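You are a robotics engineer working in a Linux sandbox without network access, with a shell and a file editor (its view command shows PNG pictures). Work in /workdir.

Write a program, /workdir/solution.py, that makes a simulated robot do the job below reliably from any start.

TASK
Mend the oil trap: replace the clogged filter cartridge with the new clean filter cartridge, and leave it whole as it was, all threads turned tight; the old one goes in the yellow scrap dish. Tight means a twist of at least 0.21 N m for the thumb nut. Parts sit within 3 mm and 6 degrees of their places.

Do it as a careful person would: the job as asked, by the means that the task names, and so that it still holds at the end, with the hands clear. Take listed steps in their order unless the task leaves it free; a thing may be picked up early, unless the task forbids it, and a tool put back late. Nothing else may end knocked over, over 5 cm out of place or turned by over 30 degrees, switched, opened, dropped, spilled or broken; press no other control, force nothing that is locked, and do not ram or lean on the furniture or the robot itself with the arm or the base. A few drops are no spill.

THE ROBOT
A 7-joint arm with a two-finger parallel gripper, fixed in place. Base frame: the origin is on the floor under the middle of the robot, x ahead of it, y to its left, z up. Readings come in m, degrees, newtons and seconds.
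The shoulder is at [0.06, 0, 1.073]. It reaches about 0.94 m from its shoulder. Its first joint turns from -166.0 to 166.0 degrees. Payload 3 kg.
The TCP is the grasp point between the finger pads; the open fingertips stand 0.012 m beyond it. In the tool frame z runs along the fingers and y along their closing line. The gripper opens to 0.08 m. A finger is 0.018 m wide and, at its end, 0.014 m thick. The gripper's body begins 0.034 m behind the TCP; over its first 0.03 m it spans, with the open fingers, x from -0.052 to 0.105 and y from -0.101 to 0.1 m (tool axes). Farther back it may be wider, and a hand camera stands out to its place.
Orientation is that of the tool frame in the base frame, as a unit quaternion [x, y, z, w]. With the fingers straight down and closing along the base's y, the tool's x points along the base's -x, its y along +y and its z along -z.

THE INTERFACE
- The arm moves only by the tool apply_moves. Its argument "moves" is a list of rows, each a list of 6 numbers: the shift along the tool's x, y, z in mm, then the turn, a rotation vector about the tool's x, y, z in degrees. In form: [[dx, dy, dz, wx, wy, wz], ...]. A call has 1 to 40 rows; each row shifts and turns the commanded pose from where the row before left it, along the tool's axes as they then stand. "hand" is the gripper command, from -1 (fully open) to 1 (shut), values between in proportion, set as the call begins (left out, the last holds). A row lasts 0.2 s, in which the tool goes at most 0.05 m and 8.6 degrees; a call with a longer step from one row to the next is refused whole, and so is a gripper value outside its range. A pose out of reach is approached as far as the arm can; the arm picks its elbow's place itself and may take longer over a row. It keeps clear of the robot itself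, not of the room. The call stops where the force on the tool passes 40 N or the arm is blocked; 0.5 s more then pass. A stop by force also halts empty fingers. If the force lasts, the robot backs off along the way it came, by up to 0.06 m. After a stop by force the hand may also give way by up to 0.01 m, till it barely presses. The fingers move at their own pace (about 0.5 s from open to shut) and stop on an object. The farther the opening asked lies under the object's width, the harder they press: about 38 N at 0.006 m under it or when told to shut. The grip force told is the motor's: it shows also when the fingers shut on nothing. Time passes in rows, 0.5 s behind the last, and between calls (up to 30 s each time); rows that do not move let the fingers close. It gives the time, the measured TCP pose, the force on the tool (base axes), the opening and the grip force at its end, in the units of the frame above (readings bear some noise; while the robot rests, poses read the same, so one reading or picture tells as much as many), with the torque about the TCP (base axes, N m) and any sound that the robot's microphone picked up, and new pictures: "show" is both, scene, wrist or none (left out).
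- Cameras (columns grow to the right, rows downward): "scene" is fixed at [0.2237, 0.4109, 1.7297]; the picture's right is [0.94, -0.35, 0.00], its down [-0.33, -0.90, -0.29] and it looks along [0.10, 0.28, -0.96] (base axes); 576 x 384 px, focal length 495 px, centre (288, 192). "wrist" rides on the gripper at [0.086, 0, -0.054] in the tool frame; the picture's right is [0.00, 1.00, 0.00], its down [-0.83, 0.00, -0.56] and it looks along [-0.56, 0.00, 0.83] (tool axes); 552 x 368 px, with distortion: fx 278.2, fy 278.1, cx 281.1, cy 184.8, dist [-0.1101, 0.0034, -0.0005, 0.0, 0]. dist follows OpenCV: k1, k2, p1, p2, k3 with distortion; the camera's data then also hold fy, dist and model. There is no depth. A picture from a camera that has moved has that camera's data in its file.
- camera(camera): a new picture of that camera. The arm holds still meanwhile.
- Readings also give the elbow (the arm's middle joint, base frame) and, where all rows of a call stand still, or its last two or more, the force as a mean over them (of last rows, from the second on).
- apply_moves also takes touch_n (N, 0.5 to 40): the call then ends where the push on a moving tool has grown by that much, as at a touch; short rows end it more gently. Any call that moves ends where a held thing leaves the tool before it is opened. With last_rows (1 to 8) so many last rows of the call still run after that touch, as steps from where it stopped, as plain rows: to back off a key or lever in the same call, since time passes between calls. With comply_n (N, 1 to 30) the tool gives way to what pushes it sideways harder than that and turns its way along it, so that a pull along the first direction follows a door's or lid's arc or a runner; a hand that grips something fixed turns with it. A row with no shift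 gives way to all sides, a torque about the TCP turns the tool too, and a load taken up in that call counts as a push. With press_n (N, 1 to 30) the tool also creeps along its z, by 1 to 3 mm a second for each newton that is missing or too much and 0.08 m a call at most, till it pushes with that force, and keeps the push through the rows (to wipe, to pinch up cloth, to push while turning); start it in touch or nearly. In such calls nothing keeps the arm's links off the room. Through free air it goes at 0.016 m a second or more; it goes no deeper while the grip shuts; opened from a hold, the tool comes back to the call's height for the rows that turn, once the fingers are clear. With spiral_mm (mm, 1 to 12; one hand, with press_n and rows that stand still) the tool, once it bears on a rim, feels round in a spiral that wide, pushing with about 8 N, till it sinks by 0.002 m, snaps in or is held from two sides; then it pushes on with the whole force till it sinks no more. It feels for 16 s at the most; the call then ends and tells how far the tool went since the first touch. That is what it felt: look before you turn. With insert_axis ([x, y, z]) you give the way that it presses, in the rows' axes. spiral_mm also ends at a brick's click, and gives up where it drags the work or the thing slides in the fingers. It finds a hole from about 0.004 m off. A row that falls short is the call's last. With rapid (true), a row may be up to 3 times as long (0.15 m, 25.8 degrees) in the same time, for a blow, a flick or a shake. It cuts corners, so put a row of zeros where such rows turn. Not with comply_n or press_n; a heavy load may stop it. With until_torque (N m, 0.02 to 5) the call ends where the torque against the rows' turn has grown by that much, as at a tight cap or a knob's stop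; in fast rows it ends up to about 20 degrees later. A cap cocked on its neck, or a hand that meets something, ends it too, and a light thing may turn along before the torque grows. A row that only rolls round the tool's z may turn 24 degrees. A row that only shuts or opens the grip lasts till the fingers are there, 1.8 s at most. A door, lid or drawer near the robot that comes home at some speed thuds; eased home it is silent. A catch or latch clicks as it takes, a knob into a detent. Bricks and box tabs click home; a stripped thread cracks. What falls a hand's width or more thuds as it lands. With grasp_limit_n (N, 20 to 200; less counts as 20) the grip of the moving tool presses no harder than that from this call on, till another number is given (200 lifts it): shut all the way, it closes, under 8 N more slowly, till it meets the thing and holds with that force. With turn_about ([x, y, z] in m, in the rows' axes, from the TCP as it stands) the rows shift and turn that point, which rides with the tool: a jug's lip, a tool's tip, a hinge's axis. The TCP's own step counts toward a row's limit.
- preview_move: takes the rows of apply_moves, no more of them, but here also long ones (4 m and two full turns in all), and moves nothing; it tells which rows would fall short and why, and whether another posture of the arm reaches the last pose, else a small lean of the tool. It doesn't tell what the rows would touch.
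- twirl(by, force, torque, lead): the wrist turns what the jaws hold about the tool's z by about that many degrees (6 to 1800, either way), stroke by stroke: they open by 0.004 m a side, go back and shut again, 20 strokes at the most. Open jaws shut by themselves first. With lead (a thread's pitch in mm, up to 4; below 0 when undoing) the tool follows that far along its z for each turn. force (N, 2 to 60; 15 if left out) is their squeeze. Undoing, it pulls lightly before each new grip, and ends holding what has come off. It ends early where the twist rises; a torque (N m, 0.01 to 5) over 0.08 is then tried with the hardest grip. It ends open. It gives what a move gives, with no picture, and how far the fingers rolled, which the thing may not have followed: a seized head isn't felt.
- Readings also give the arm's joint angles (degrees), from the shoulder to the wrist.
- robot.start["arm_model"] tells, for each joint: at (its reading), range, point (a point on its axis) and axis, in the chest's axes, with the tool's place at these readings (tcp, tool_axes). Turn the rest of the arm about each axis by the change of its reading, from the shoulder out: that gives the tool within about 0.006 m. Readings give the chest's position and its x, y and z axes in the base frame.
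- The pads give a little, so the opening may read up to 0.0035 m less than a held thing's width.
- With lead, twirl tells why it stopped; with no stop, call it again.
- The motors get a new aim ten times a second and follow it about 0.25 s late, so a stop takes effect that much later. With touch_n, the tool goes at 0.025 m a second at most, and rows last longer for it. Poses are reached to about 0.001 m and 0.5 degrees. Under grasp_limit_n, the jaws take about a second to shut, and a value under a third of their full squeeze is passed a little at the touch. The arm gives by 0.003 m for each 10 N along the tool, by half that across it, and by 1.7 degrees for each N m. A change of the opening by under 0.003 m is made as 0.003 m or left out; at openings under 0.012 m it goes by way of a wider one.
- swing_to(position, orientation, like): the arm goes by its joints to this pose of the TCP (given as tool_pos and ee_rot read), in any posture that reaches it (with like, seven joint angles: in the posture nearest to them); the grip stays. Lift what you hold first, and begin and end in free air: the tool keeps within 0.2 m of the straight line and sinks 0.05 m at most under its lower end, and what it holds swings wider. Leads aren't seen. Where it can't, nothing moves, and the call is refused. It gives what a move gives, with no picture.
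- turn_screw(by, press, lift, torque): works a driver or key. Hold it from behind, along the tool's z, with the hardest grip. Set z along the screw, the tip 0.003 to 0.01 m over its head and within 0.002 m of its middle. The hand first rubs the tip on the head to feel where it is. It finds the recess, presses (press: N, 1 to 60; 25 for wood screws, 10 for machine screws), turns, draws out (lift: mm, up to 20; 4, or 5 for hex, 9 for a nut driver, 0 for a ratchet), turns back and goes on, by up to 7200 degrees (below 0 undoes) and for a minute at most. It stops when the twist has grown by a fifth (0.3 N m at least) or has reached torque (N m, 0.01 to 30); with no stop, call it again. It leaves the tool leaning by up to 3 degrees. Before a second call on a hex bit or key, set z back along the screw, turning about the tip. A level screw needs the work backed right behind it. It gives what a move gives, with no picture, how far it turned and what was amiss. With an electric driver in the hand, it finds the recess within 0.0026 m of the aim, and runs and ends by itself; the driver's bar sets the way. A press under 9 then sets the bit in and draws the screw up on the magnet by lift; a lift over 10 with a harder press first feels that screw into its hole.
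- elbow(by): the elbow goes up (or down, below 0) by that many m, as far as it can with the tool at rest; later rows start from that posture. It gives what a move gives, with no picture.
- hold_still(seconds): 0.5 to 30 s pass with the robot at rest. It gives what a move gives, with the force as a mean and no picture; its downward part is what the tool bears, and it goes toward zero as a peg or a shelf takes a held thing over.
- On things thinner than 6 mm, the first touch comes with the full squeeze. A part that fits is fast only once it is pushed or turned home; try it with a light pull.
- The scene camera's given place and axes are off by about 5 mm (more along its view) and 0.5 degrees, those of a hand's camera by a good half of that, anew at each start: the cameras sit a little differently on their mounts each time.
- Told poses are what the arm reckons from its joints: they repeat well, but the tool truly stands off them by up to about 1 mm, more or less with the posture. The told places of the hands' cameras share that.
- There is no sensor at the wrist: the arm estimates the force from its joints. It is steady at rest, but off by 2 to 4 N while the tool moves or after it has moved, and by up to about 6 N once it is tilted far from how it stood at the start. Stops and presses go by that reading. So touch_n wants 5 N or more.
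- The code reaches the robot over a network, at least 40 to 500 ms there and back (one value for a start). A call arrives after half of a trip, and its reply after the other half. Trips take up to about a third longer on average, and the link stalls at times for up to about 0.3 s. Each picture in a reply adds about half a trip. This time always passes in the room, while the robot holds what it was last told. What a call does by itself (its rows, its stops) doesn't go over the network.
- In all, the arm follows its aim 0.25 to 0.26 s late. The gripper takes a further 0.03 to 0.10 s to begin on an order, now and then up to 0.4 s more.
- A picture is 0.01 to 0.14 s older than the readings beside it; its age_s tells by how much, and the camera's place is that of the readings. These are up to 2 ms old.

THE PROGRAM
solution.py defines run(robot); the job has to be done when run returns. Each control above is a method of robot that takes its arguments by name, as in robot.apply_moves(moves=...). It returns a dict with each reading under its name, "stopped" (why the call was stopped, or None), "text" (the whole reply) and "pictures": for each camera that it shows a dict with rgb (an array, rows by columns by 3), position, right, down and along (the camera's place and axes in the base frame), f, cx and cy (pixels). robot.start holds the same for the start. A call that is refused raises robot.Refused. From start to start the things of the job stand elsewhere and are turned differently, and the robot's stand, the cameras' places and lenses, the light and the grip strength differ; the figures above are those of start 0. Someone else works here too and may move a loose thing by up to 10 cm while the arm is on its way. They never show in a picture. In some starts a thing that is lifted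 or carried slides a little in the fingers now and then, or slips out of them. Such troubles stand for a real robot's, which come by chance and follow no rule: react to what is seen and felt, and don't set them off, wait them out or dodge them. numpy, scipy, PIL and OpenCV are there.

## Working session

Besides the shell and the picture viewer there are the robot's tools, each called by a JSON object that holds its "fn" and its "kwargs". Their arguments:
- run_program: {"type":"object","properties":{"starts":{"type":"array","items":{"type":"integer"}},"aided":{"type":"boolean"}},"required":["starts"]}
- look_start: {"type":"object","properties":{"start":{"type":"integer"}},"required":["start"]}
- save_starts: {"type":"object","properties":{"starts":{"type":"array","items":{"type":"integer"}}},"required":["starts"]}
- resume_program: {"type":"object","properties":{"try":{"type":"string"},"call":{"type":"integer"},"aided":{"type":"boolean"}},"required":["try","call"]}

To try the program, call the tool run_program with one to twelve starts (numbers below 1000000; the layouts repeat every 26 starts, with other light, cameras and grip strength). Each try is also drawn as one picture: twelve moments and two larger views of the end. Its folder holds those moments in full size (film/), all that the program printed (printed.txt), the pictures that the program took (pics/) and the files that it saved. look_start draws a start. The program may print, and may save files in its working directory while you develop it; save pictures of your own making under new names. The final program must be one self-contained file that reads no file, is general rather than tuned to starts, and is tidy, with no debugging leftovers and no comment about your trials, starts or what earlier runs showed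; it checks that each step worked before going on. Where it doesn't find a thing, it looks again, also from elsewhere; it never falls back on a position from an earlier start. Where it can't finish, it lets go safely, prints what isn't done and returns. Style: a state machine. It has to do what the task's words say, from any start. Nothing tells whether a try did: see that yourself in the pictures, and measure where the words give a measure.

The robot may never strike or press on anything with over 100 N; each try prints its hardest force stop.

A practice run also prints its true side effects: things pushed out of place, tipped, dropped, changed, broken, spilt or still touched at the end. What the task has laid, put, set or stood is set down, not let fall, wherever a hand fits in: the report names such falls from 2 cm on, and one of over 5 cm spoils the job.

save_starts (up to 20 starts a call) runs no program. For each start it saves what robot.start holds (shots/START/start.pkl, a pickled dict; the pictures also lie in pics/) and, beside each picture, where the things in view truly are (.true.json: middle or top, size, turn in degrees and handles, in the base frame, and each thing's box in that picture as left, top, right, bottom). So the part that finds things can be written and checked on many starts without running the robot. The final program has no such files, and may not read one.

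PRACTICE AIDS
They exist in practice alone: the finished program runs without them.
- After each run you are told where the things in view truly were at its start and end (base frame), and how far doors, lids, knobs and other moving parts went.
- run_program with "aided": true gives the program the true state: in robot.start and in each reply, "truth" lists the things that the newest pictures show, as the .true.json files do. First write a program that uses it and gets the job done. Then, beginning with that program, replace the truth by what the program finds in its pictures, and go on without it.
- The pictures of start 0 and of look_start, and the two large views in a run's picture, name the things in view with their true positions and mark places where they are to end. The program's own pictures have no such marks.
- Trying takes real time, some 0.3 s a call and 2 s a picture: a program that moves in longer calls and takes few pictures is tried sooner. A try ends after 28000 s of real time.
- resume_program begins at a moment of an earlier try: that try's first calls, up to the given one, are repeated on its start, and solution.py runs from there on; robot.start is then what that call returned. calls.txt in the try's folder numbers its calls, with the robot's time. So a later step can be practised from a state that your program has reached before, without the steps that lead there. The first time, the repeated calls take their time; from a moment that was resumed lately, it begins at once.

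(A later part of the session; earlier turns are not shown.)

View /workdir/runs/095_start568/film.png

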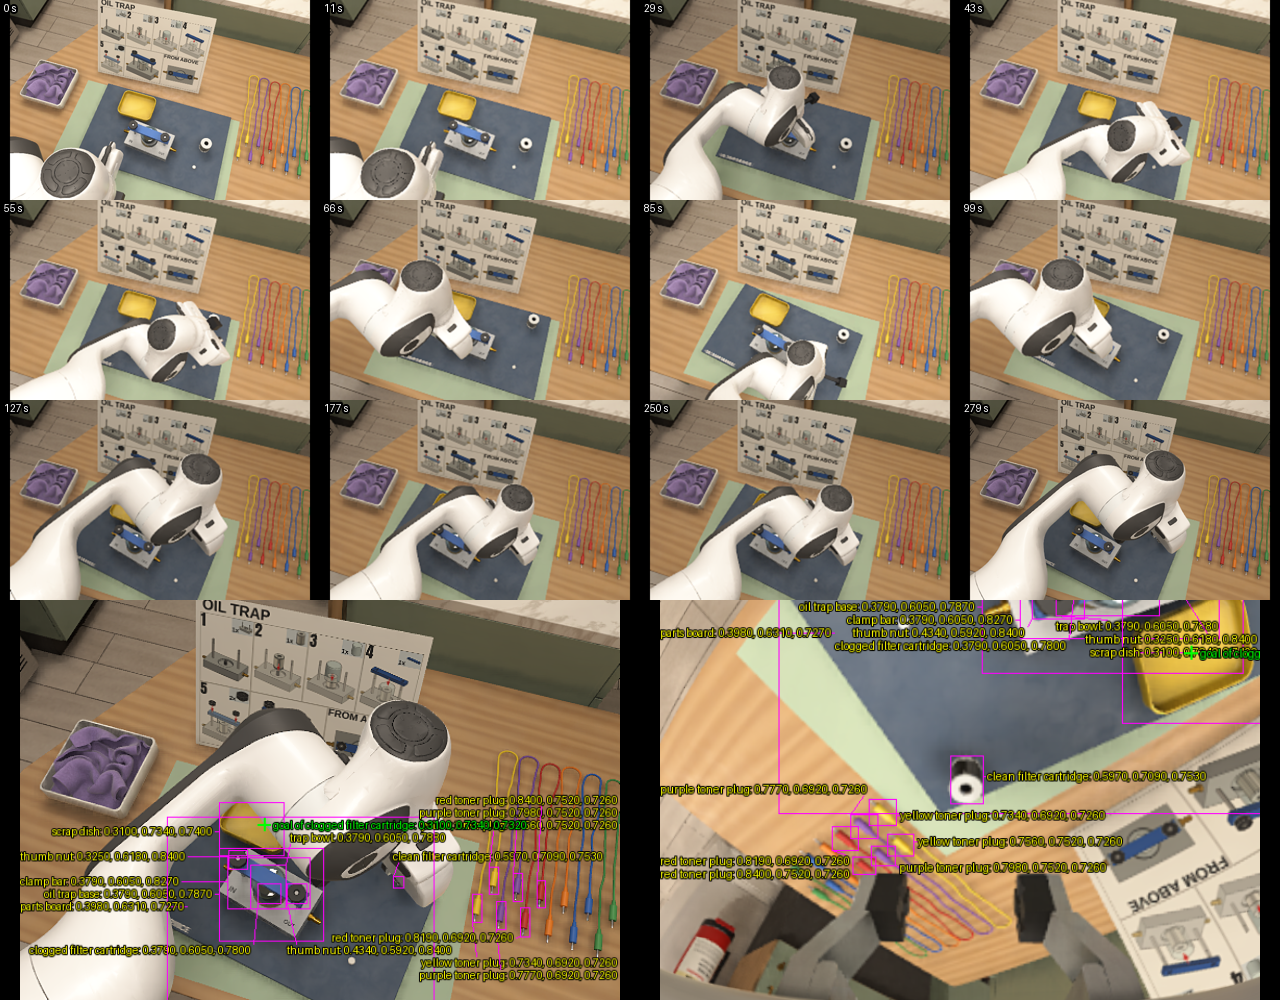

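```bash
cd /workdir && wc -l src/*.py && cat src/e_arm.py
```

```text
   223 src/a_geom.py
   147 src/b_parts.py
   173 src/c_view.py
   146 src/d_find.py
   202 src/e_arm.py
   456 src/f_bench.py
   270 src/g_eyes.py
   396 src/h_hand.py
   123 src/i_nuts.py
   278 src/j_job.py
  2414 total


# ------------------------------------------------------------------- the arm

SHOULDER = np.array([0.06, 0.0, 1.073])
UPPER_ARM, FOREARM, FOREARM_CRANK = 0.327, 0.393, 12.0
WRIST_BACK, WRIST_ASIDE = 0.207, 0.088  # where the wrist is, behind the fingers and beside their axis
DOWN = np.diag([-1.0, 1.0, -1.0])
STILL = [0.0] * 6
ROW_UNITS = np.array([1000, 1000, 1000, 1, 1, 1])
FULL_OPENING = 0.08
ROLL_RANGE = (-90, 180)  # headings that the last joint can hold, counted from the arm's own bearing
# Postures: the tool's place (outward and up from the shoulder), and the angles of shoulder, elbow and wrist.
PLAIN = (0.52, 0.0), (-8, 128, 60)
FOLDED = (0.096, 0.332), (-60, 110, 130)


class Trouble(Exception):
    """A step did not work out."""


def tool_axes(heading, pitch=0.0):
    """The tool pointing down with its camera looking along a heading; pitch raises the camera."""
    return turn("z", heading) @ DOWN @ turn("y", pitch)


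def azimuth(point):
    return bearing(point - SHOULDER)


def radius(points):
    return length((points - SHOULDER)[..., :2])


def inward(point):
    return -turn("z", azimuth(point))[:, 0]


def heading_of(tool):
    return bearing(tool[:3, 1]) - 90


def roll_of(tool):
    middle = np.mean(ROLL_RANGE)
    return middle + wrap(heading_of(tool) - azimuth(tool[:3, 3]) - middle)


def span_to(tool):
    """The way from the shoulder to the wrist, along the tool's axis and across it."""
    shoulder = carry(inverse(tool), SHOULDER)
    return np.array([-shoulder[2] - WRIST_BACK, length(shoulder[:2]) - WRIST_ASIDE])


def overreach(tool):
    """How far a pose of the tool lies beyond the stretched arm."""
    return length(span_to(tool)) - 0.712


def forearm_dip(tool):
    """Degrees between the forearm and the way from the shoulder to the wrist."""
    span = length(span_to(tool))
    return np.degrees(np.arccos(min(1, (FOREARM ** 2 + span ** 2 - UPPER_ARM ** 2) / (2 * FOREARM * span))))


def backbend(tool):
    """Degrees by which the hand is bent outward from the forearm."""
    return forearm_dip(tool) - bearing(span_to(tool))


def wrist_for(tool):
    """Roughly the pose of the wrist joint while the elbow is up; its z is the joint's axis."""
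    wrist = tool @ frame(-WRIST_BACK * UP)
    for _ in range(2):
        rise = bearing((radius(wrist[:3, 3]), wrist[2, 3] - SHOULDER[2]))
        forearm = turn("yz", (forearm_dip(tool) + FOREARM_CRANK - rise, azimuth(wrist[:3, 3])))[:, 0]
        wrist = tool @ upright(0, 0, -WRIST_BACK, bearing(forearm @ tool[:3, :3])) \
            @ frame((-WRIST_ASIDE, 0, 0), turn("x", 90))
    return wrist


def drawn_in(tool):
    """The pose itself, or the next one toward the robot that is in reach."""
    return frame(max(0, overreach(tool)) * 1.1 * inward(tool[:3, 3])) @ tool


def in_reach(tool):
    return overreach(tool) <= 0 and backbend(tool) < 12 and lean(tool) > 114 \
        and ROLL_RANGE[0] <= roll_of(tool) <= ROLL_RANGE[1]


def row_between(pose, other):
    return (step_between(pose, other) * ROW_UNITS).tolist()


def rows_between(start, goal, step):
    """Rows along a straight line, turning the way round that the last joint allows."""
    begin, end = (azimuth(pose[:3, 3]) + roll_of(pose) for pose in (start, goal))
    end = begin + wrap(end - begin) if close_by(start, goal, np.inf, 20) else end
    tilt = turn("z", -begin) @ start[:3, :3]
    swing = Rotation.from_matrix(tilt.T @ turn("z", -end) @ goal[:3, :3]).as_rotvec(degrees=True)
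    shift = (goal - start)[:3, 3]
    count = int(max(length(shift) / step, (abs(end - begin) + length(swing)) / 8)) + 1
    poses = [frame(start[:3, 3] + share * shift, turn("z", begin + share * (end - begin)) @ tilt)
             @ nudge(np.r_[0, 0, 0, share * swing]) for share in np.arange(1, count) / count]
    poses = [start, *(map(drawn_in, poses) if step > 0.01 else poses), goal]
    return [row_between(*pair) for pair in zip(poses, poses[1:])]


class Arm:
    """The moves of the arm and the gripper; aim is the commanded pose and pose the measured one."""

    def __init__(self, robot):
        self.robot = robot
        self.note(robot.start)
        self.aim = self.pose
        self.cramped = False  # whether its posture, or something at its links, has kept the arm from a pose

    def note(self, reading):
        self.reading = reading
        self.pose = frame(reading["tool_pos"], Rotation.from_quat(reading["ee_rot"]).as_matrix())
        self.width = reading["width"]
        last_joint = reading["joint angles"][-1]
        self.roll = wrap(roll_of(self.pose) + last_joint) - last_joint

    def send(self, rows, **options):
        """Runs the rows; tells whether none of them was stopped."""
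        for first in range(0, len(rows), 40):
            self.note(self.robot.apply_moves(moves=rows[first:first + 40], **options))
            self.cramped |= any(words in self.reading["text"] for words in ("out of reach", "blocked", "leant on"))
            if self.reading["stopped"] or "press_n" in options:
                self.aim = self.pose
                return not self.reading["stopped"]
        for row in rows:
            self.aim = self.aim @ nudge(row / ROW_UNITS)
        return True

    def rows_through(self, poses, step):
        """Rows from the aim through the poses, with a pause at each corner."""
        rows = []
        for start, goal in zip([self.aim, *poses], poses):
            rows += [STILL] * 2 * bool(rows) + rows_between(start, goal, step)
        return rows

    def trim(self):
        """The arm follows its aim with some play; in free air, half of the difference is taken for drift."""
        self.aim = blend(self.aim, self.pose, 0.5)

    def go(self, *poses, step=0.035):
        """Goes through free air."""
        free = self.send(self.rows_through(poses, step))
        if free and not close_by(self.pose, poses[-1], 0.0015, 1):
            self.aim = self.pose
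            free = self.send(self.rows_through(poses[-1:], 0.01))
        if not free or not close_by(self.pose, poses[-1], 0.004, 3):
            self.aim = self.pose
            raise Trouble(f"the arm did not get where it was sent ({self.reading['stopped'] or 'out of reach'})")
        self.cramped = False
        self.trim()

    def swing(self, way, posture):
        """Goes by the joints into a posture that points along a bearing; tells whether there was a way."""
        (out, up), (shoulder, elbow, wrist) = posture
        roll = np.clip(roll_of(self.pose), 0, 90)
        axes = Rotation.from_matrix(turn("z", way + roll - heading_of(self.pose)) @ self.pose[:3, :3])
        try:
            self.note(self.robot.swing_to(position=(SHOULDER + turn("z", way) @ (out, 0, up)).tolist(),
                                          orientation=axes.as_quat().tolist(),
                                          like=[way, shoulder, 0, elbow, 0, wrist, -roll]))
        except self.robot.Refused:
            return False
        self.aim = self.pose
        return True

    def straighten(self, way):
        """Swings the arm from a high pose into its plain posture, pointing along a bearing. Where the camera's
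        mast bars the way, the arm folds up over its shoulder to get past it."""
        self.cramped = False
        if not self.swing(way, PLAIN) \
                and any(self.swing(azimuth(self.pose[:3, 3]) + aside, FOLDED) for aside in (0, 25, -25)):
            self.swing(way, PLAIN)

    def feel(self, goal, force=7, slow=0.0):
        """Goes until something is touched, the last stretch slowly; tells whether it was."""
        for _ in range(3):
            shift = (self.aim - goal)[:3, 3]
            near = frame(shift * min(1.0, slow / max(length(shift), 1e-9))) @ goal
            if not self.send(rows_between(self.aim, near, 0.005) + rows_between(near, goal, 0.0015), touch_n=force):
                return True
            if close_by(self.pose, goal, 0.006):
                self.trim()
                return False
            self.aim = self.pose
        return True

    def fingers(self, opening, squeeze=200, then=()):
        """Sets the opening, waits for the fingers, and then runs the rows."""
        return self.send([STILL, *then], hand=max(-1, 1 - 2 * opening / FULL_OPENING), grasp_limit_n=squeeze)

    def rolling(self, degrees, rise=0.0):
        """Rows that turn the tool about its own axis, anticlockwise from above, and raise it."""
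        count = int(abs(degrees) / 24.001) + 1
        return [[0.0, 0.0, float(-rise * 1000 / count), 0.0, 0.0, float(-degrees / count)]] * count
```

```bash
cd /workdir && cat src/h_hand.py
```

```text
# -------------------------------------------------------------- the handling

CLEAR_HEIGHT = BOARD_TOP + 0.14  # what travels above this passes over everything on the board
CLOSE_HEIGHT, LOOKOUT_HEIGHT = BOARD_TOP + 0.15, BOARD_TOP + 0.27  # of the fingertips, for a close or a wide look
LOOKOUT_ROLLS = (0, 110, -80)
GUARD_FORCE, TOUCH_FORCE, RUBBING_FORCE, DRAGGING_FORCE = 11, 7, 10, 7
SPIRAL_RADIUS = 0.004
GLASS_SLIDE = 0.02  # by which glass may have slid down in the fingers unseen
WIDTH_TOLERANCE, REST_TOLERANCE, HOME_TOLERANCE, BOARD_TOLERANCE = 0.005, 0.005, 0.0025, 0.015


class Handling:
    """Picks things up, sets them down and seats them; it looks before each of these and checks after it."""

    def __init__(self, robot):
        self.arm, self.bench = Arm(robot), Bench()
        self.eyes = Eyes(robot, self.arm, self.bench)
        self.missing = None  # the thing that the last search has not found

    @property
    def held(self):
        return next((thing for thing in self.bench.things if thing.holder is self.arm), None)

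    def grasps(self, thing):
        return abs(self.arm.width - thing.width_for(self.arm.pose)) < WIDTH_TOLERANCE

    def release(self, thing):
        self.arm.fingers(thing.opening_for(self.arm.pose))

    def check_hold(self):
        if self.held and not self.grasps(self.held):
            raise Trouble(f"the {self.held.name} has slipped out of the fingers")

    def hover(self, tool, height=CLEAR_HEIGHT):
        """The pose, raised where needed so that the hand and what it holds are above a height."""
        lowest = underside(hand_shape(FULL_OPENING), tool)
        if self.held:
            lowest = min(lowest, underside(self.held.shape, tool @ self.held.local))
        return raised(tool, max(0.0, height - lowest))

    def travel(self, goal):
        """Goes straight up until all is clear, and then to a pose that is just as clear."""
        clear = self.hover(self.arm.aim)
        self.arm.go(*[clear] * (not close_by(clear, self.arm.aim)), goal)
        self.check_hold()

    def withdraw(self, height=CLEAR_HEIGHT):
        """Goes straight up with care, from wherever the hand has come to be."""
        self.arm.aim = self.arm.pose
        self.arm.feel(self.hover(self.arm.aim, height), 2 * GUARD_FORCE)

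    def straighten(self, aside=0):
        """Brings the arm into its plain posture, well above the things, pointing at the board or aside of it."""
        self.withdraw(LOOKOUT_HEIGHT)
        if close_by(self.hover(self.arm.pose, LOOKOUT_HEIGHT), self.arm.pose, 0.03):
            toward = self.arm if self.bench.board.pose is None else self.bench.board
            self.arm.straighten(azimuth(toward.pose[:3, 3]) + aside)

    def descend(self, goal):
        """Moves over a pose, and comes down to it with care; the last stretch runs along the fingers' pads."""
        path = [goal]
        if abs(goal[2, 1]) > 0.1:
            path.insert(0, frame(0.025 * (UP - goal[2, 1] * goal[:3, 1])) @ goal)
        self.arm.go(raised(path[0], self.arm.aim[2, 3] - path[0][2, 3]))
        touched = any(self.arm.feel(pose, GUARD_FORCE) for pose in path)
        self.check_hold()
        if touched and self.arm.cramped and lean(goal) < 170:
            self.bench.barred.append(goal)
        if touched:
            raise Trouble("something is in the way of the hand")

    def lookout(self, point, roll, height=LOOKOUT_HEIGHT):
        """A high pose of the tool from which the hand's camera sees all round a point."""
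        axes = tool_axes(azimuth(point) + roll)
        return drawn_in(self.hover(frame(point + (height - BOARD_TOP - 0.09) / 2 * axes[:, 0], axes), height))

    def look_down(self, thing, point, roll):
        self.travel(self.lookout(point, roll))
        return self.eyes.spot(self.eyes.view(), thing, point, 0.15)

    def look_round(self, thing, point, reach, height):
        looks = []
        for roll in LOOKOUT_ROLLS:
            self.travel(self.lookout(point, roll, height))
            view = self.eyes.view()
            looks.append((view, self.eyes.blockers(view, thing)))
        return self.eyes.spot_tumbled(looks, thing, point, reach)

    def look_closely(self, thing):
        """Whether a tumbled thing plainly shows near where it is thought to be; if not, that is left as it was."""
        last = thing.pose
        if self.look_round(thing, thing.middle, 0.05, CLOSE_HEIGHT) < PLAIN_TO_SEE:
            thing.put(last)
        return thing.pose is not last

    def sight(self, thing, point, roll):
        """Whether a thing shows round a point. A doubtful sighting counts once another look bears it out."""
        if thing.tumbled:
            return self.look_round(thing, point, 0.16, LOOKOUT_HEIGHT) and self.look_closely(thing)
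        support = self.look_down(thing, point, roll)
        if not support or support >= SURE and not thing.shape.glass:
            return bool(support)
        for other_roll in (other for other in LOOKOUT_ROLLS if other != roll):
            seen = thing.middle
            if not self.look_down(thing, seen, other_roll):
                break
            if length(thing.middle - seen) < 0.01:
                return True
        return False

    def seek(self, thing):
        """Looks for a thing from above, first where it was and then all over the board and round it."""
        last, self.missing = thing.pose, None
        views = [(carry(self.bench.board.pose, (x, y, 0)), 0) for x in (0, 0.25, -0.25) for y in (-0.11, 0.08)]
        if last is not None:
            views += [(thing.middle, roll) for roll in LOOKOUT_ROLLS[:1 if thing.tumbled else 3]]
            views.sort(key=lambda view: length(view[0] - thing.middle))
        for point, roll in views:
            if self.sight(thing, point, roll):
                return
            thing.put(last)
        self.missing = thing
        raise Trouble(f"the {thing.name} is not to be found")

    def look_again(self, thing):
        """Sees where a thing is that the hand has just moved."""
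        if not (self.look_closely(thing) if thing.tumbled else self.eyes.spot(self.eyes.view(), thing)):
            self.seek(thing)

    def reach_round(self, thing, grips):
        """Brings the open fingers round a thing, with the first of the grips; follows it if it has been moved."""
        sighted = thing.holder or thing
        for attempt in range(4):
            grip, pose = next(iter(grips()), None), thing.pose
            if grip is None:
                raise Trouble(f"the hand cannot get at the {thing.name}")
            self.arm.fingers(thing.opening_for(grip))
            self.travel(drawn_in(self.hover(grip)))
            if not self.eyes.spot(self.eyes.view(), sighted):
                self.seek(sighted)
            elif close_by(thing.follow(grip, pose), grip):
                grip, pose = thing.follow(grip, pose), thing.pose
                self.descend(grip)
                if thing.holder is None and thing is not self.bench.trap and not thing.shape.glass:
                    support, seen = self.eyes.match(self.eyes.view(), thing)
                    if support >= SURE:
                        thing.put(seen)
                    elif support < FOUND and attempt == 0:
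                        continue
                if close_by(thing.follow(grip, pose), grip, 0.005):
                    return
        raise Trouble(f"the {thing.name} does not stay where it is seen")

    def clasp(self, thing):
        """Shuts the fingers on a thing, which that brings between their middles."""
        self.arm.fingers(0, thing.squeeze)
        if not self.grasps(thing):
            thing.misses += [thing.middle] * (self.arm.width < WIDTH_TOLERANCE)
            self.release(thing)
            raise Trouble(f"the fingers have missed the {thing.name}")
        thing.misses = []
        thing.put(thing.pose, self.arm)
        thing.local[1, 3] -= carry(thing.local, thing.shape.middle)[1]
        if not thing.awry:
            thing.fallen_at = None

    def pick(self, thing, grips=None):
        """Takes a thing up, unless it is in the hand already; a part is drawn off the trap with care."""
        if self.held is thing:
            return
        mounted = thing.holder is self.bench.trap
        self.reach_round(thing, grips or (lambda: self.bench.grips(thing)))
        self.clasp(thing)
        if mounted and self.arm.feel(raised(self.arm.aim, 0.03), GUARD_FORCE + 2):
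            raise Trouble(f"the {thing.name} does not come off")

    def line_up(self, thing, goals, target=None):
        """Carries a held thing over the first of the goals that it can be brought to, and sees it and the target
        in one picture. Gives the goal and the tool's pose for it."""
        for _ in range(4):
            ways = ((goal, tool) for goal in goals()
                    for tool in self.bench.holds(thing, thing.local, goal, roll_of(self.arm.pose))[:1])
            goal, tool = next(ways, (None, None))
            if goal is None:
                raise Trouble(f"the {thing.name} cannot be brought to its place as it is held")
            self.travel(drawn_in(self.hover(tool)))
            goal = self.aim_anew(thing, goal, target)
            if goal is None:
                self.seek(target)
            elif close_by(self.bench.hold_like(thing, goal, tool), tool):
                return goal, self.bench.hold_like(thing, goal, tool)
        raise Trouble(f"the {thing.name} cannot be lined up with its place")

    def aim_anew(self, thing, goal, target):
        """Sees how a thing is held, and gives the goal as the target now stands; None if that does not show."""
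        view = self.eyes.view()
        self.eyes.see_held(view, thing)
        if target is None:
            return goal
        local = inverse(target.pose) @ goal
        return target.pose @ local if self.eyes.spot(view, target) else None

    def lower(self, thing, goal, tool):
        """Lowers a held thing until it touches, or clearly below the goal; gives how far above the goal it is."""
        self.arm.go(raised(tool, self.arm.aim[2, 3] - tool[2, 3]))
        self.arm.feel(raised(tool, -0.009), TOUCH_FORCE, slow=0.017)
        self.check_hold()
        return (thing.pose - goal)[2, 3]

    def let_go(self, thing, pose, holder=None):
        """Opens the fingers, rises, and sees that the thing has stayed behind."""
        in_hand, thing.outlined = thing.local, False
        self.release(thing)
        thing.put(pose, holder)
        self.travel(self.hover(self.arm.aim))
        if thing.tumbled:
            return self.look_again(thing)
        view = self.eyes.view()
        if holder is None and self.eyes.spot(view, thing) \
                or holder and self.eyes.spot(view, holder) and self.eyes.see_seated(view, thing):
            return
        self.arm.fingers(0, thing.squeeze)
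        if self.grasps(thing):
            thing.holder, thing.local = self.arm, in_hand
            raise Trouble(f"the {thing.name} has stuck to a finger")
        self.release(thing)
        self.seek(holder or thing)
        if holder and not self.eyes.see_seated(self.eyes.view(), thing):
            self.trace(thing)
            raise Trouble(f"the {thing.name} has not stayed in its place")

    def set_down(self, thing, goals, target=None):
        """Sets a held thing down at the first of the goals that it can be brought to."""
        goal, tool = self.line_up(thing, goals, target)
        if not -REST_TOLERANCE < self.lower(thing, goal, tool) < REST_TOLERANCE + GLASS_SLIDE * thing.shape.glass:
            self.bench.blocked.append((thing.shape, goal))
            raise Trouble(f"the {thing.name} does not come to rest at its place")
        self.let_go(thing, goal)

    def park(self, thing):
        self.set_down(thing, lambda: self.bench.parking(thing))

    def carry_trap(self, place):
        """Carries the whole trap by its bar straight to a place, just above the board."""
        arm, trap = self.arm, self.bench.trap
        self.pick(trap, lambda: (grip for grip in self.bench.grips(trap)
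                                 if in_reach(place @ inverse(trap.pose) @ grip)))
        tool = place @ inverse(trap.pose) @ arm.pose
        arm.send(arm.rows_through([raised(arm.aim, 0.013), raised(tool, 0.013)], 0.008))
        self.check_hold()
        arm.send(rows_between(arm.aim, raised(arm.aim, -0.013), 0.002))
        self.let_go(trap, upright(*trap.pose[:2, 3], place[2, 3], bearing(trap.pose[:3, 0])))

    def slide_board(self, point):
        """Slides the board by its peg until that is at a point; the trap shows how all that stands on it has gone."""
        arm, bench, peg = self.arm, self.bench, self.bench.peg
        self.seek(bench.trap)
        start, grip = bench.trap.pose, bench.peg_grip(point)
        if grip is None:
            raise Trouble(f"the hand cannot get at the {peg.name}")
        arm.fingers(peg.opening_for(grip))
        self.travel(drawn_in(self.hover(grip)))
        self.descend(grip)
        arm.fingers(0)
        if arm.width > WIDTH_TOLERANCE:
            arm.send(rows_between(arm.aim, frame(point - peg.middle) @ arm.aim, 0.004))
        self.release(peg)
        self.withdraw()
        self.seek(bench.trap)
        for thing in (bench.board, bench.dish, bench.clean, bench.clogged):
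            if thing.holder is None:
                thing.put(bench.trap.pose @ inverse(start) @ thing.pose)
        if length(point - peg.middle) > BOARD_TOLERANCE:
            raise Trouble("the board has not come along")

    def drag(self, thing):
        """Draws a thing that the fingers cannot get round into the open, pressing on it with one of their tips."""
        arm, start, way = self.arm, thing.pose, self.bench.way_out(thing)
        if way is None:
            raise Trouble(f"the hand cannot get at the {thing.name}")
        touch, place = way
        arm.fingers(FULL_OPENING)
        self.travel(drawn_in(self.hover(touch)))
        if self.eyes.spot(self.eyes.view(), thing) and close_by(thing.pose, start, 0.004, np.inf):
            touch = frame((thing.pose - start)[:3, 3]) @ touch
            self.descend(raised(touch, 0.008))
            if arm.feel(raised(touch, -0.005), TOUCH_FORCE, slow=0.013):
                arm.send(rows_between(arm.aim, frame((place - start)[:3, 3]) @ arm.aim, 0.004),
                         press_n=DRAGGING_FORCE, insert_axis=(-touch[2, :3]).tolist())
                thing.put(place)
            self.withdraw()
        self.look_again(thing)

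    def tip_over(self, thing):
        """Lays the bar flat that stands on its edge, with a finger against its top."""
        arm, start = self.arm, thing.pose
        first, last, place = self.bench.push_over(thing)
        arm.fingers(PUSH_OPENING)
        self.travel(drawn_in(self.hover(first)))
        if self.eyes.spot(self.eyes.view(), thing) and close_by(thing.pose, start, 0.004, 5):
            self.descend(first)
            arm.feel(last, TOUCH_FORCE, slow=PUSH_STROKE)
            thing.put(place)
            thing.fallen_at = start
            self.withdraw()
        self.look_again(thing)

    def shift(self, thing):
        """Moves a thing to a better place; a lying one is set right there if the grip allows it."""
        bench, loose = self.bench, thing.holder is None
        if bench.push_over(thing):
            return self.tip_over(thing)
        if loose and not bench.can_grip(thing):
            return self.drag(thing)
        self.pick(thing, lambda: bench.righting_grips(thing) or bench.grips(thing))
        if loose and (way := bench.way_in(thing, self.arm.aim)):
            self.arm.go(*way)
            self.check_hold()
        self.park(thing)

    def fetch(self, thing, goals):
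        """Takes a thing with a grip that can bring it to one of the goals, if need be by way of free places."""
        def serves(held):
            balanced = thing.shape.round or abs(inverse(held)[0, 3]) < 0.02
            return balanced and any(self.bench.holds(thing, held, goal) for goal in goals())

        def grips():
            return (grip for grip in self.bench.grips(thing) if not thing.awry and serves(inverse(grip) @ thing.pose))

        for _ in range(5):
            if not thing.fallen and serves(thing.local) if self.held is thing else next(grips(), None) is not None:
                break
            self.shift(thing)
        self.pick(thing, grips)

    def trace(self, thing):
        """Finds a thing that has slipped out of the fingers: back on the trap, or lying about."""
        trap, last = self.bench.trap, thing.pose
        thing.put(upright(*thing.middle[:2], BOARD_TOP, bearing(last[:3, 0])))
        thing.fallen_at = None if thing is trap else thing.pose
        self.release(thing)
        self.travel(self.hover(self.arm.aim))
        if thing.seat is not None and length((trap.pose @ thing.seat - last)[:2, 3]) < 0.03:
            view = self.eyes.view()
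            if self.eyes.spot(view, trap) and self.eyes.see_fallen_in(view, thing):
                return
        self.seek(thing)

    def put_down_here(self, thing):
        """Lowers what the hand holds until something bears it, and lets go of it there."""
        depth = underside(thing.shape, thing.pose) - BOARD_TOP + 0.02
        if not self.arm.feel(raised(self.arm.aim, -depth), TOUCH_FORCE, slow=0.03):
            raise Trouble(f"nothing bears the {thing.name}")
        thing.put(thing.pose)
        self.release(thing)

    def rub_home(self, part, goal):
        """Presses a part that has met a rim, and rubs it round in a widening spiral; tells whether it sank home."""
        start, angles = self.arm.aim, np.arange(0, 1441, 36)
        home = min(goal[2, 3] + HOME_TOLERANCE, part.pose[2, 3] - 0.002)
        path = [frame(SPIRAL_RADIUS * angle / angles[-1] * turn("z", angle)[:, 0]) @ start for angle in angles]
        rows = [row_between(*pair) for pair in zip(path, path[1:])]
        for first in range(0, len(rows), 4):
            self.arm.send(rows[first:first + 4], press_n=RUBBING_FORCE, insert_axis=(-start[2, :3]).tolist())
            self.check_hold()
            if part.pose[2, 3] < home:
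                self.arm.send([STILL] * 2, press_n=RUBBING_FORCE / 2, insert_axis=(-start[2, :3]).tolist())
                return True
        return False

    def seat(self, part, entry, rest=0.0, push=0):
        """Puts a part on the trap. Above its seat, it first meets the trap at entry and comes to lie at rest."""
        trap = self.bench.trap

        def goals():
            return [raised(trap.pose @ part.seat, rest)]

        if part.holder is trap and not part.fallen:
            return
        self.fetch(part, goals)
        goal, tool = self.line_up(part, goals, trap)
        self.descend(raised(tool, entry - rest + (GLASS_SLIDE if part.shape.glass else 0.01)))
        goal = self.aim_anew(part, goal, trap)
        if goal is None or not close_by(self.bench.hold_like(part, goal, tool), tool):
            raise Trouble(f"the {part.name} is no longer over its seat")
        height = self.lower(part, goal, self.bench.hold_like(part, goal, tool))
        if height < -REST_TOLERANCE or height > HOME_TOLERANCE and not self.rub_home(part, goal):
            self.withdraw()
            part.fallen_at = part.pose
            self.park(part)
            raise Trouble(f"the {part.name} has not gone home, and is to be gripped afresh")
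        if push:
            self.arm.feel(raised(self.arm.aim, -0.012), push - TOUCH_FORCE, slow=0.012)
        self.let_go(part, goal, trap)
```

```bash
cd /workdir && cat src/j_job.py
```

```text
# ------------------------------------------------------------------- the job

STUD_REACH = 0.797  # the upright hand can turn a nut up to this far from the shoulder
BOARD_PULL = 0.08  # by which the board is drawn in where the clean cartridge is out of reach on it
ATTEMPTS = 8  # at each step


class State(Enum):
    SURVEY = "find the things"
    CALIBRATE = "measure the trap"
    READY_CARTRIDGE = "stand the clean cartridge within reach"
    BRING_TRAP_NEAR = "bring the trap within reach"
    UNDO_NUTS = "take off the thumb nuts"
    LIFT_BAR = "take off the clamp bar"
    LIFT_BOWL = "take off the bowl"
    SCRAP_CLOGGED = "put the clogged cartridge in the scrap dish"
    FIT_CLEAN = "fit the clean cartridge"
    GATHER = "gather the fallen parts"
    FIT_BOWL = "fit the bowl"
    FIT_BAR = "fit the clamp bar"
    FIT_NUTS = "screw on the thumb nuts"
    TIGHTEN = "tighten the thumb nuts"
    PUT_TRAP_BACK = "put the trap back"
    PUT_BOARD_BACK = "put the board back"
    INSPECT = "check the work"
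    RECOVER = "recover"
    GIVE_UP = "give up"
    DONE = "done"


STEPS = list(State)[:list(State).index(State.RECOVER)]


class Job:
    """The state machine. Each state has a method of its name, which gives the next state."""

    def __init__(self, robot):
        self.robot, self.handling = robot, Handling(robot)
        self.arm, self.bench, self.eyes = self.handling.arm, self.handling.bench, self.handling.eyes
        self.threads = Threads(self.handling)
        self.state = self.step = State.SURVEY
        self.failures = dict.fromkeys(STEPS, 0)
        self.trap_in_scene = None
        self.trap_home = self.peg_home = None  # the trap's pose on the board, and where the board's peg stood

    def advance(self):
        if self.state in STEPS:
            self.step = self.state
        try:
            self.state = getattr(self, self.state.name.lower())()
        except (Trouble, self.robot.Refused) as trouble:
            print(f"Trying to {self.step.value}: {trouble}.")
            self.failures[self.step] += 1
            self.state = State.RECOVER if self.failures[self.step] < ATTEMPTS else State.GIVE_UP

    def survey(self):
        bench, eyes = self.bench, self.eyes
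        self.arm.note(self.robot.hold_still(seconds=0.5))
        self.arm.aim = self.arm.pose
        for aside in (0, -40, 40):
            if aside:
                self.handling.straighten(aside)
            view = eyes.view("scene")
            if bench.board.pose is not None or eyes.find_board(view):
                for thing in (bench.trap, bench.dish, bench.clean):
                    if thing.pose is None:
                        eyes.spot(view, thing, bench.board.middle, 0.4)
            if all(thing.pose is not None for thing in bench.things):
                break
        if bench.board.pose is None:
            raise Trouble("the board is not to be found")
        self.trap_in_scene = bench.trap.pose
        return State.CALIBRATE

    def calibrate(self):
        trap, looks = self.bench.trap, []
        self.arm.fingers(FULL_OPENING)
        self.handling.straighten()
        if trap.pose is None:
            self.handling.seek(trap)
        for roll in (-60, 60, 175):
            self.handling.travel(drawn_in(frame((*trap.middle[:2], BOARD_TOP + 0.172),
                                                tool_axes(azimuth(trap.middle) + roll))))
            view = self.eyes.view()
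            if not self.eyes.spot(view, trap):
                self.handling.seek(trap)
                raise Trouble("the trap is not where it was")
            looks.append((view, trap.pose))
        if not self.eyes.calibrate(looks):
            raise Trouble("the views of the trap do not agree")
        if self.trap_in_scene is not None and close_by(trap.pose, self.trap_in_scene, 0.025):
            self.eyes.align_scene((trap.pose - self.trap_in_scene)[:3, 3] * (1, 1, 0))
        self.trap_in_scene = None
        self.trap_home, self.peg_home = inverse(self.bench.board.pose) @ trap.pose, self.bench.peg.middle
        for thing in (self.bench.dish, self.bench.clean):
            if thing.pose is None:
                self.handling.seek(thing)
        return State.READY_CARTRIDGE

    def ready_cartridge(self):
        bench, handling, clean = self.bench, self.handling, self.bench.clean
        if handling.held is None and not clean.fallen and not bench.handy(clean):
            handling.travel(handling.lookout(clean.middle, 0, CLOSE_HEIGHT))
            handling.look_again(clean)
        for _ in range(5):
            if handling.held is None and bench.handy(clean):
                return State.BRING_TRAP_NEAR
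            if handling.held or bench.can_grip(clean):
                handling.shift(clean)
            else:
                self.open_way_to(clean)
        raise Trouble("the clean cartridge does not come to stand")

    def open_way_to(self, thing):
        """Draws the board in if the thing is far out on it, or else takes the trap out of the hand's way. Dragging
        the thing itself comes last, since that may topple it."""
        bench, point = self.bench, self.peg_home + BOARD_PULL * inward(self.peg_home)
        far_out = radius(thing.middle) > EASY_REACH and bench.inside(bench.board, thing.middle) > 0
        if far_out and self.board_at_home() and bench.peg_grip(point) is not None:
            self.handling.slide_board(point)
        elif (place := bench.trap_place()) is not None:
            self.handling.carry_trap(place)
        else:
            self.handling.drag(thing)
        self.handling.seek(thing)

    def board_at_home(self):
        return length(self.bench.peg.middle - self.peg_home) <= BOARD_TOLERANCE

    def bring_trap_near(self):
        bench = self.bench
        if bench.stud_reach(bench.trap.pose) > STUD_REACH and (place := bench.trap_place()) is not None:
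            self.handling.carry_trap(place)
        if bench.stud_reach(bench.trap.pose) > STUD_REACH:
            raise Trouble("a thumb nut is still out of reach")
        return State.UNDO_NUTS

    def undo_nuts(self):
        for nut in self.bench.nuts:
            if nut.holder is self.bench.trap:
                self.threads.undo(nut)
            self.lay_aside(nut)
        return State.LIFT_BAR

    def lay_aside(self, part):
        """Parks a part. One that has fallen is set right, as far as the hand can get at it for now."""
        bench = self.bench
        for _ in range(5):
            if part.holder is None and (not part.fallen or bench.handy(part) or not bench.can_get_at(part)):
                break
            self.handling.shift(part)

    def lift_bar(self):
        self.lay_aside(self.bench.bar)
        return State.LIFT_BOWL

    def lift_bowl(self):
        self.lay_aside(self.bench.bowl)
        return State.SCRAP_CLOGGED

    def scrapped(self):
        bench = self.bench
        return bench.clogged.holder is None and bench.inside(bench.dish, bench.clogged.middle) > 0.015

    def scrap_clogged(self):
        """A cartridge that has merely fallen into the dish is taken up again and set down in its middle."""
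        bench = self.bench
        if not self.scrapped() or bench.clogged.fallen and bench.can_grip(bench.clogged):
            self.handling.fetch(bench.clogged, bench.dish_places)
            self.handling.set_down(bench.clogged, bench.dish_places, bench.dish)
        if not self.scrapped():
            raise Trouble("the clogged cartridge is not in the dish")
        return State.FIT_CLEAN

    def fit_clean(self):
        self.handling.seat(self.bench.clean, entry=0.018, push=20)
        return State.GATHER

    def gather(self):
        """While the trap is open, the hand has the most room round it."""
        bench = self.bench
        for part in sorted((bench.bowl, bench.bar, *bench.nuts), key=lambda part: part.holder is None):
            self.lay_aside(part)
        return State.FIT_BOWL

    def fit_bowl(self):
        self.handling.seat(self.bench.bowl, entry=BLOCK_TOP - RECESS_FLOOR)
        return State.FIT_BAR

    def fit_bar(self):
        self.handling.seat(self.bench.bar, entry=STUD_TOP - BAR_SEAT)
        return State.FIT_NUTS

    def fit_nuts(self):
        for nut in self.bench.nuts[::-1]:
            self.handling.seat(nut, entry=STUD_TOP - NUT_SEAT, rest=THREAD_LENGTH)
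            if height_of(nut) > 0.0005:
                self.threads.run_down(nut, 0.00025)
        return State.TIGHTEN

    def tighten(self):
        for nut in self.bench.nuts:
            self.threads.tighten(nut)
        for nut in self.bench.nuts:
            self.threads.nip_up(nut)
        return State.PUT_TRAP_BACK

    def put_trap_back(self):
        trap, home = self.bench.trap, self.bench.board.pose @ self.trap_home
        if not close_by(trap.pose, home, 0.01, 6) and self.bench.way_is_free(trap, home):
            self.handling.carry_trap(home)
        return State.PUT_BOARD_BACK

    def put_board_back(self):
        if not self.board_at_home():
            self.handling.slide_board(self.peg_home)
        return State.INSPECT

    def inspect(self):
        bench, handling = self.bench, self.handling
        for thing in (bench.dish, bench.clogged):
            handling.seek(thing)
        if not self.scrapped():
            self.step = State.SCRAP_CLOGGED
            raise Trouble("the clogged cartridge is no longer in the dish")
        handling.seek(bench.trap)
        view = self.eyes.view()
        for part in (bench.bar, *bench.nuts):
            if not self.eyes.see_seated(view, part):
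                raise Trouble(f"the {part.name} does not show in its place")
        print("The oil trap is mended, and the clogged cartridge is in the scrap dish.")
        return State.DONE

    def recover(self):
        """Takes stock after a mishap, and goes back to the step that it came in."""
        handling, held = self.handling, self.handling.held
        self.arm.aim = self.arm.pose
        if held and not handling.grasps(held):
            handling.trace(held)
        elif held is self.bench.trap:
            handling.put_down_here(held)
        elif self.bowl_meets_cartridge():
            held.local = held.shape.flipped(held.local)
        if self.arm.cramped:
            handling.straighten()
        handling.withdraw()
        if handling.missing:
            handling.seek(handling.missing)
        return self.step

    def bowl_meets_cartridge(self):
        """Whether the held bowl bears on top of the fitted cartridge, as it does only with its closed end."""
        bowl, clean = self.bench.bowl, self.bench.clean
        return self.handling.held is bowl and clean.holder is self.bench.trap \
            and close_by(bowl.pose, raised(clean.pose, CLEAN.height + 0.004), 0.01, np.inf)

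    def give_up(self):
        """Sets down what the hand holds, draws the hand back, and tells what is left to do."""
        handling, held = self.handling, self.handling.held
        self.arm.aim = self.arm.pose
        for set_down in [handling.shift] * 2 * (held is not self.bench.trap) + [handling.put_down_here]:
            with suppress(Trouble, self.robot.Refused):
                if handling.held and handling.grasps(held):
                    set_down(held)
        with suppress(self.robot.Refused):
            if not (handling.held and handling.grasps(held)):
                self.arm.fingers(max(self.arm.width, FULL_OPENING / 2))
            handling.withdraw(LOOKOUT_HEIGHT)
        print("Not done:", "; ".join(step.value for step in STEPS[STEPS.index(self.step):]) + ".")
        return State.DONE


def run(robot):
    job = Job(robot)
    while job.state is not State.DONE:
        job.advance()
```

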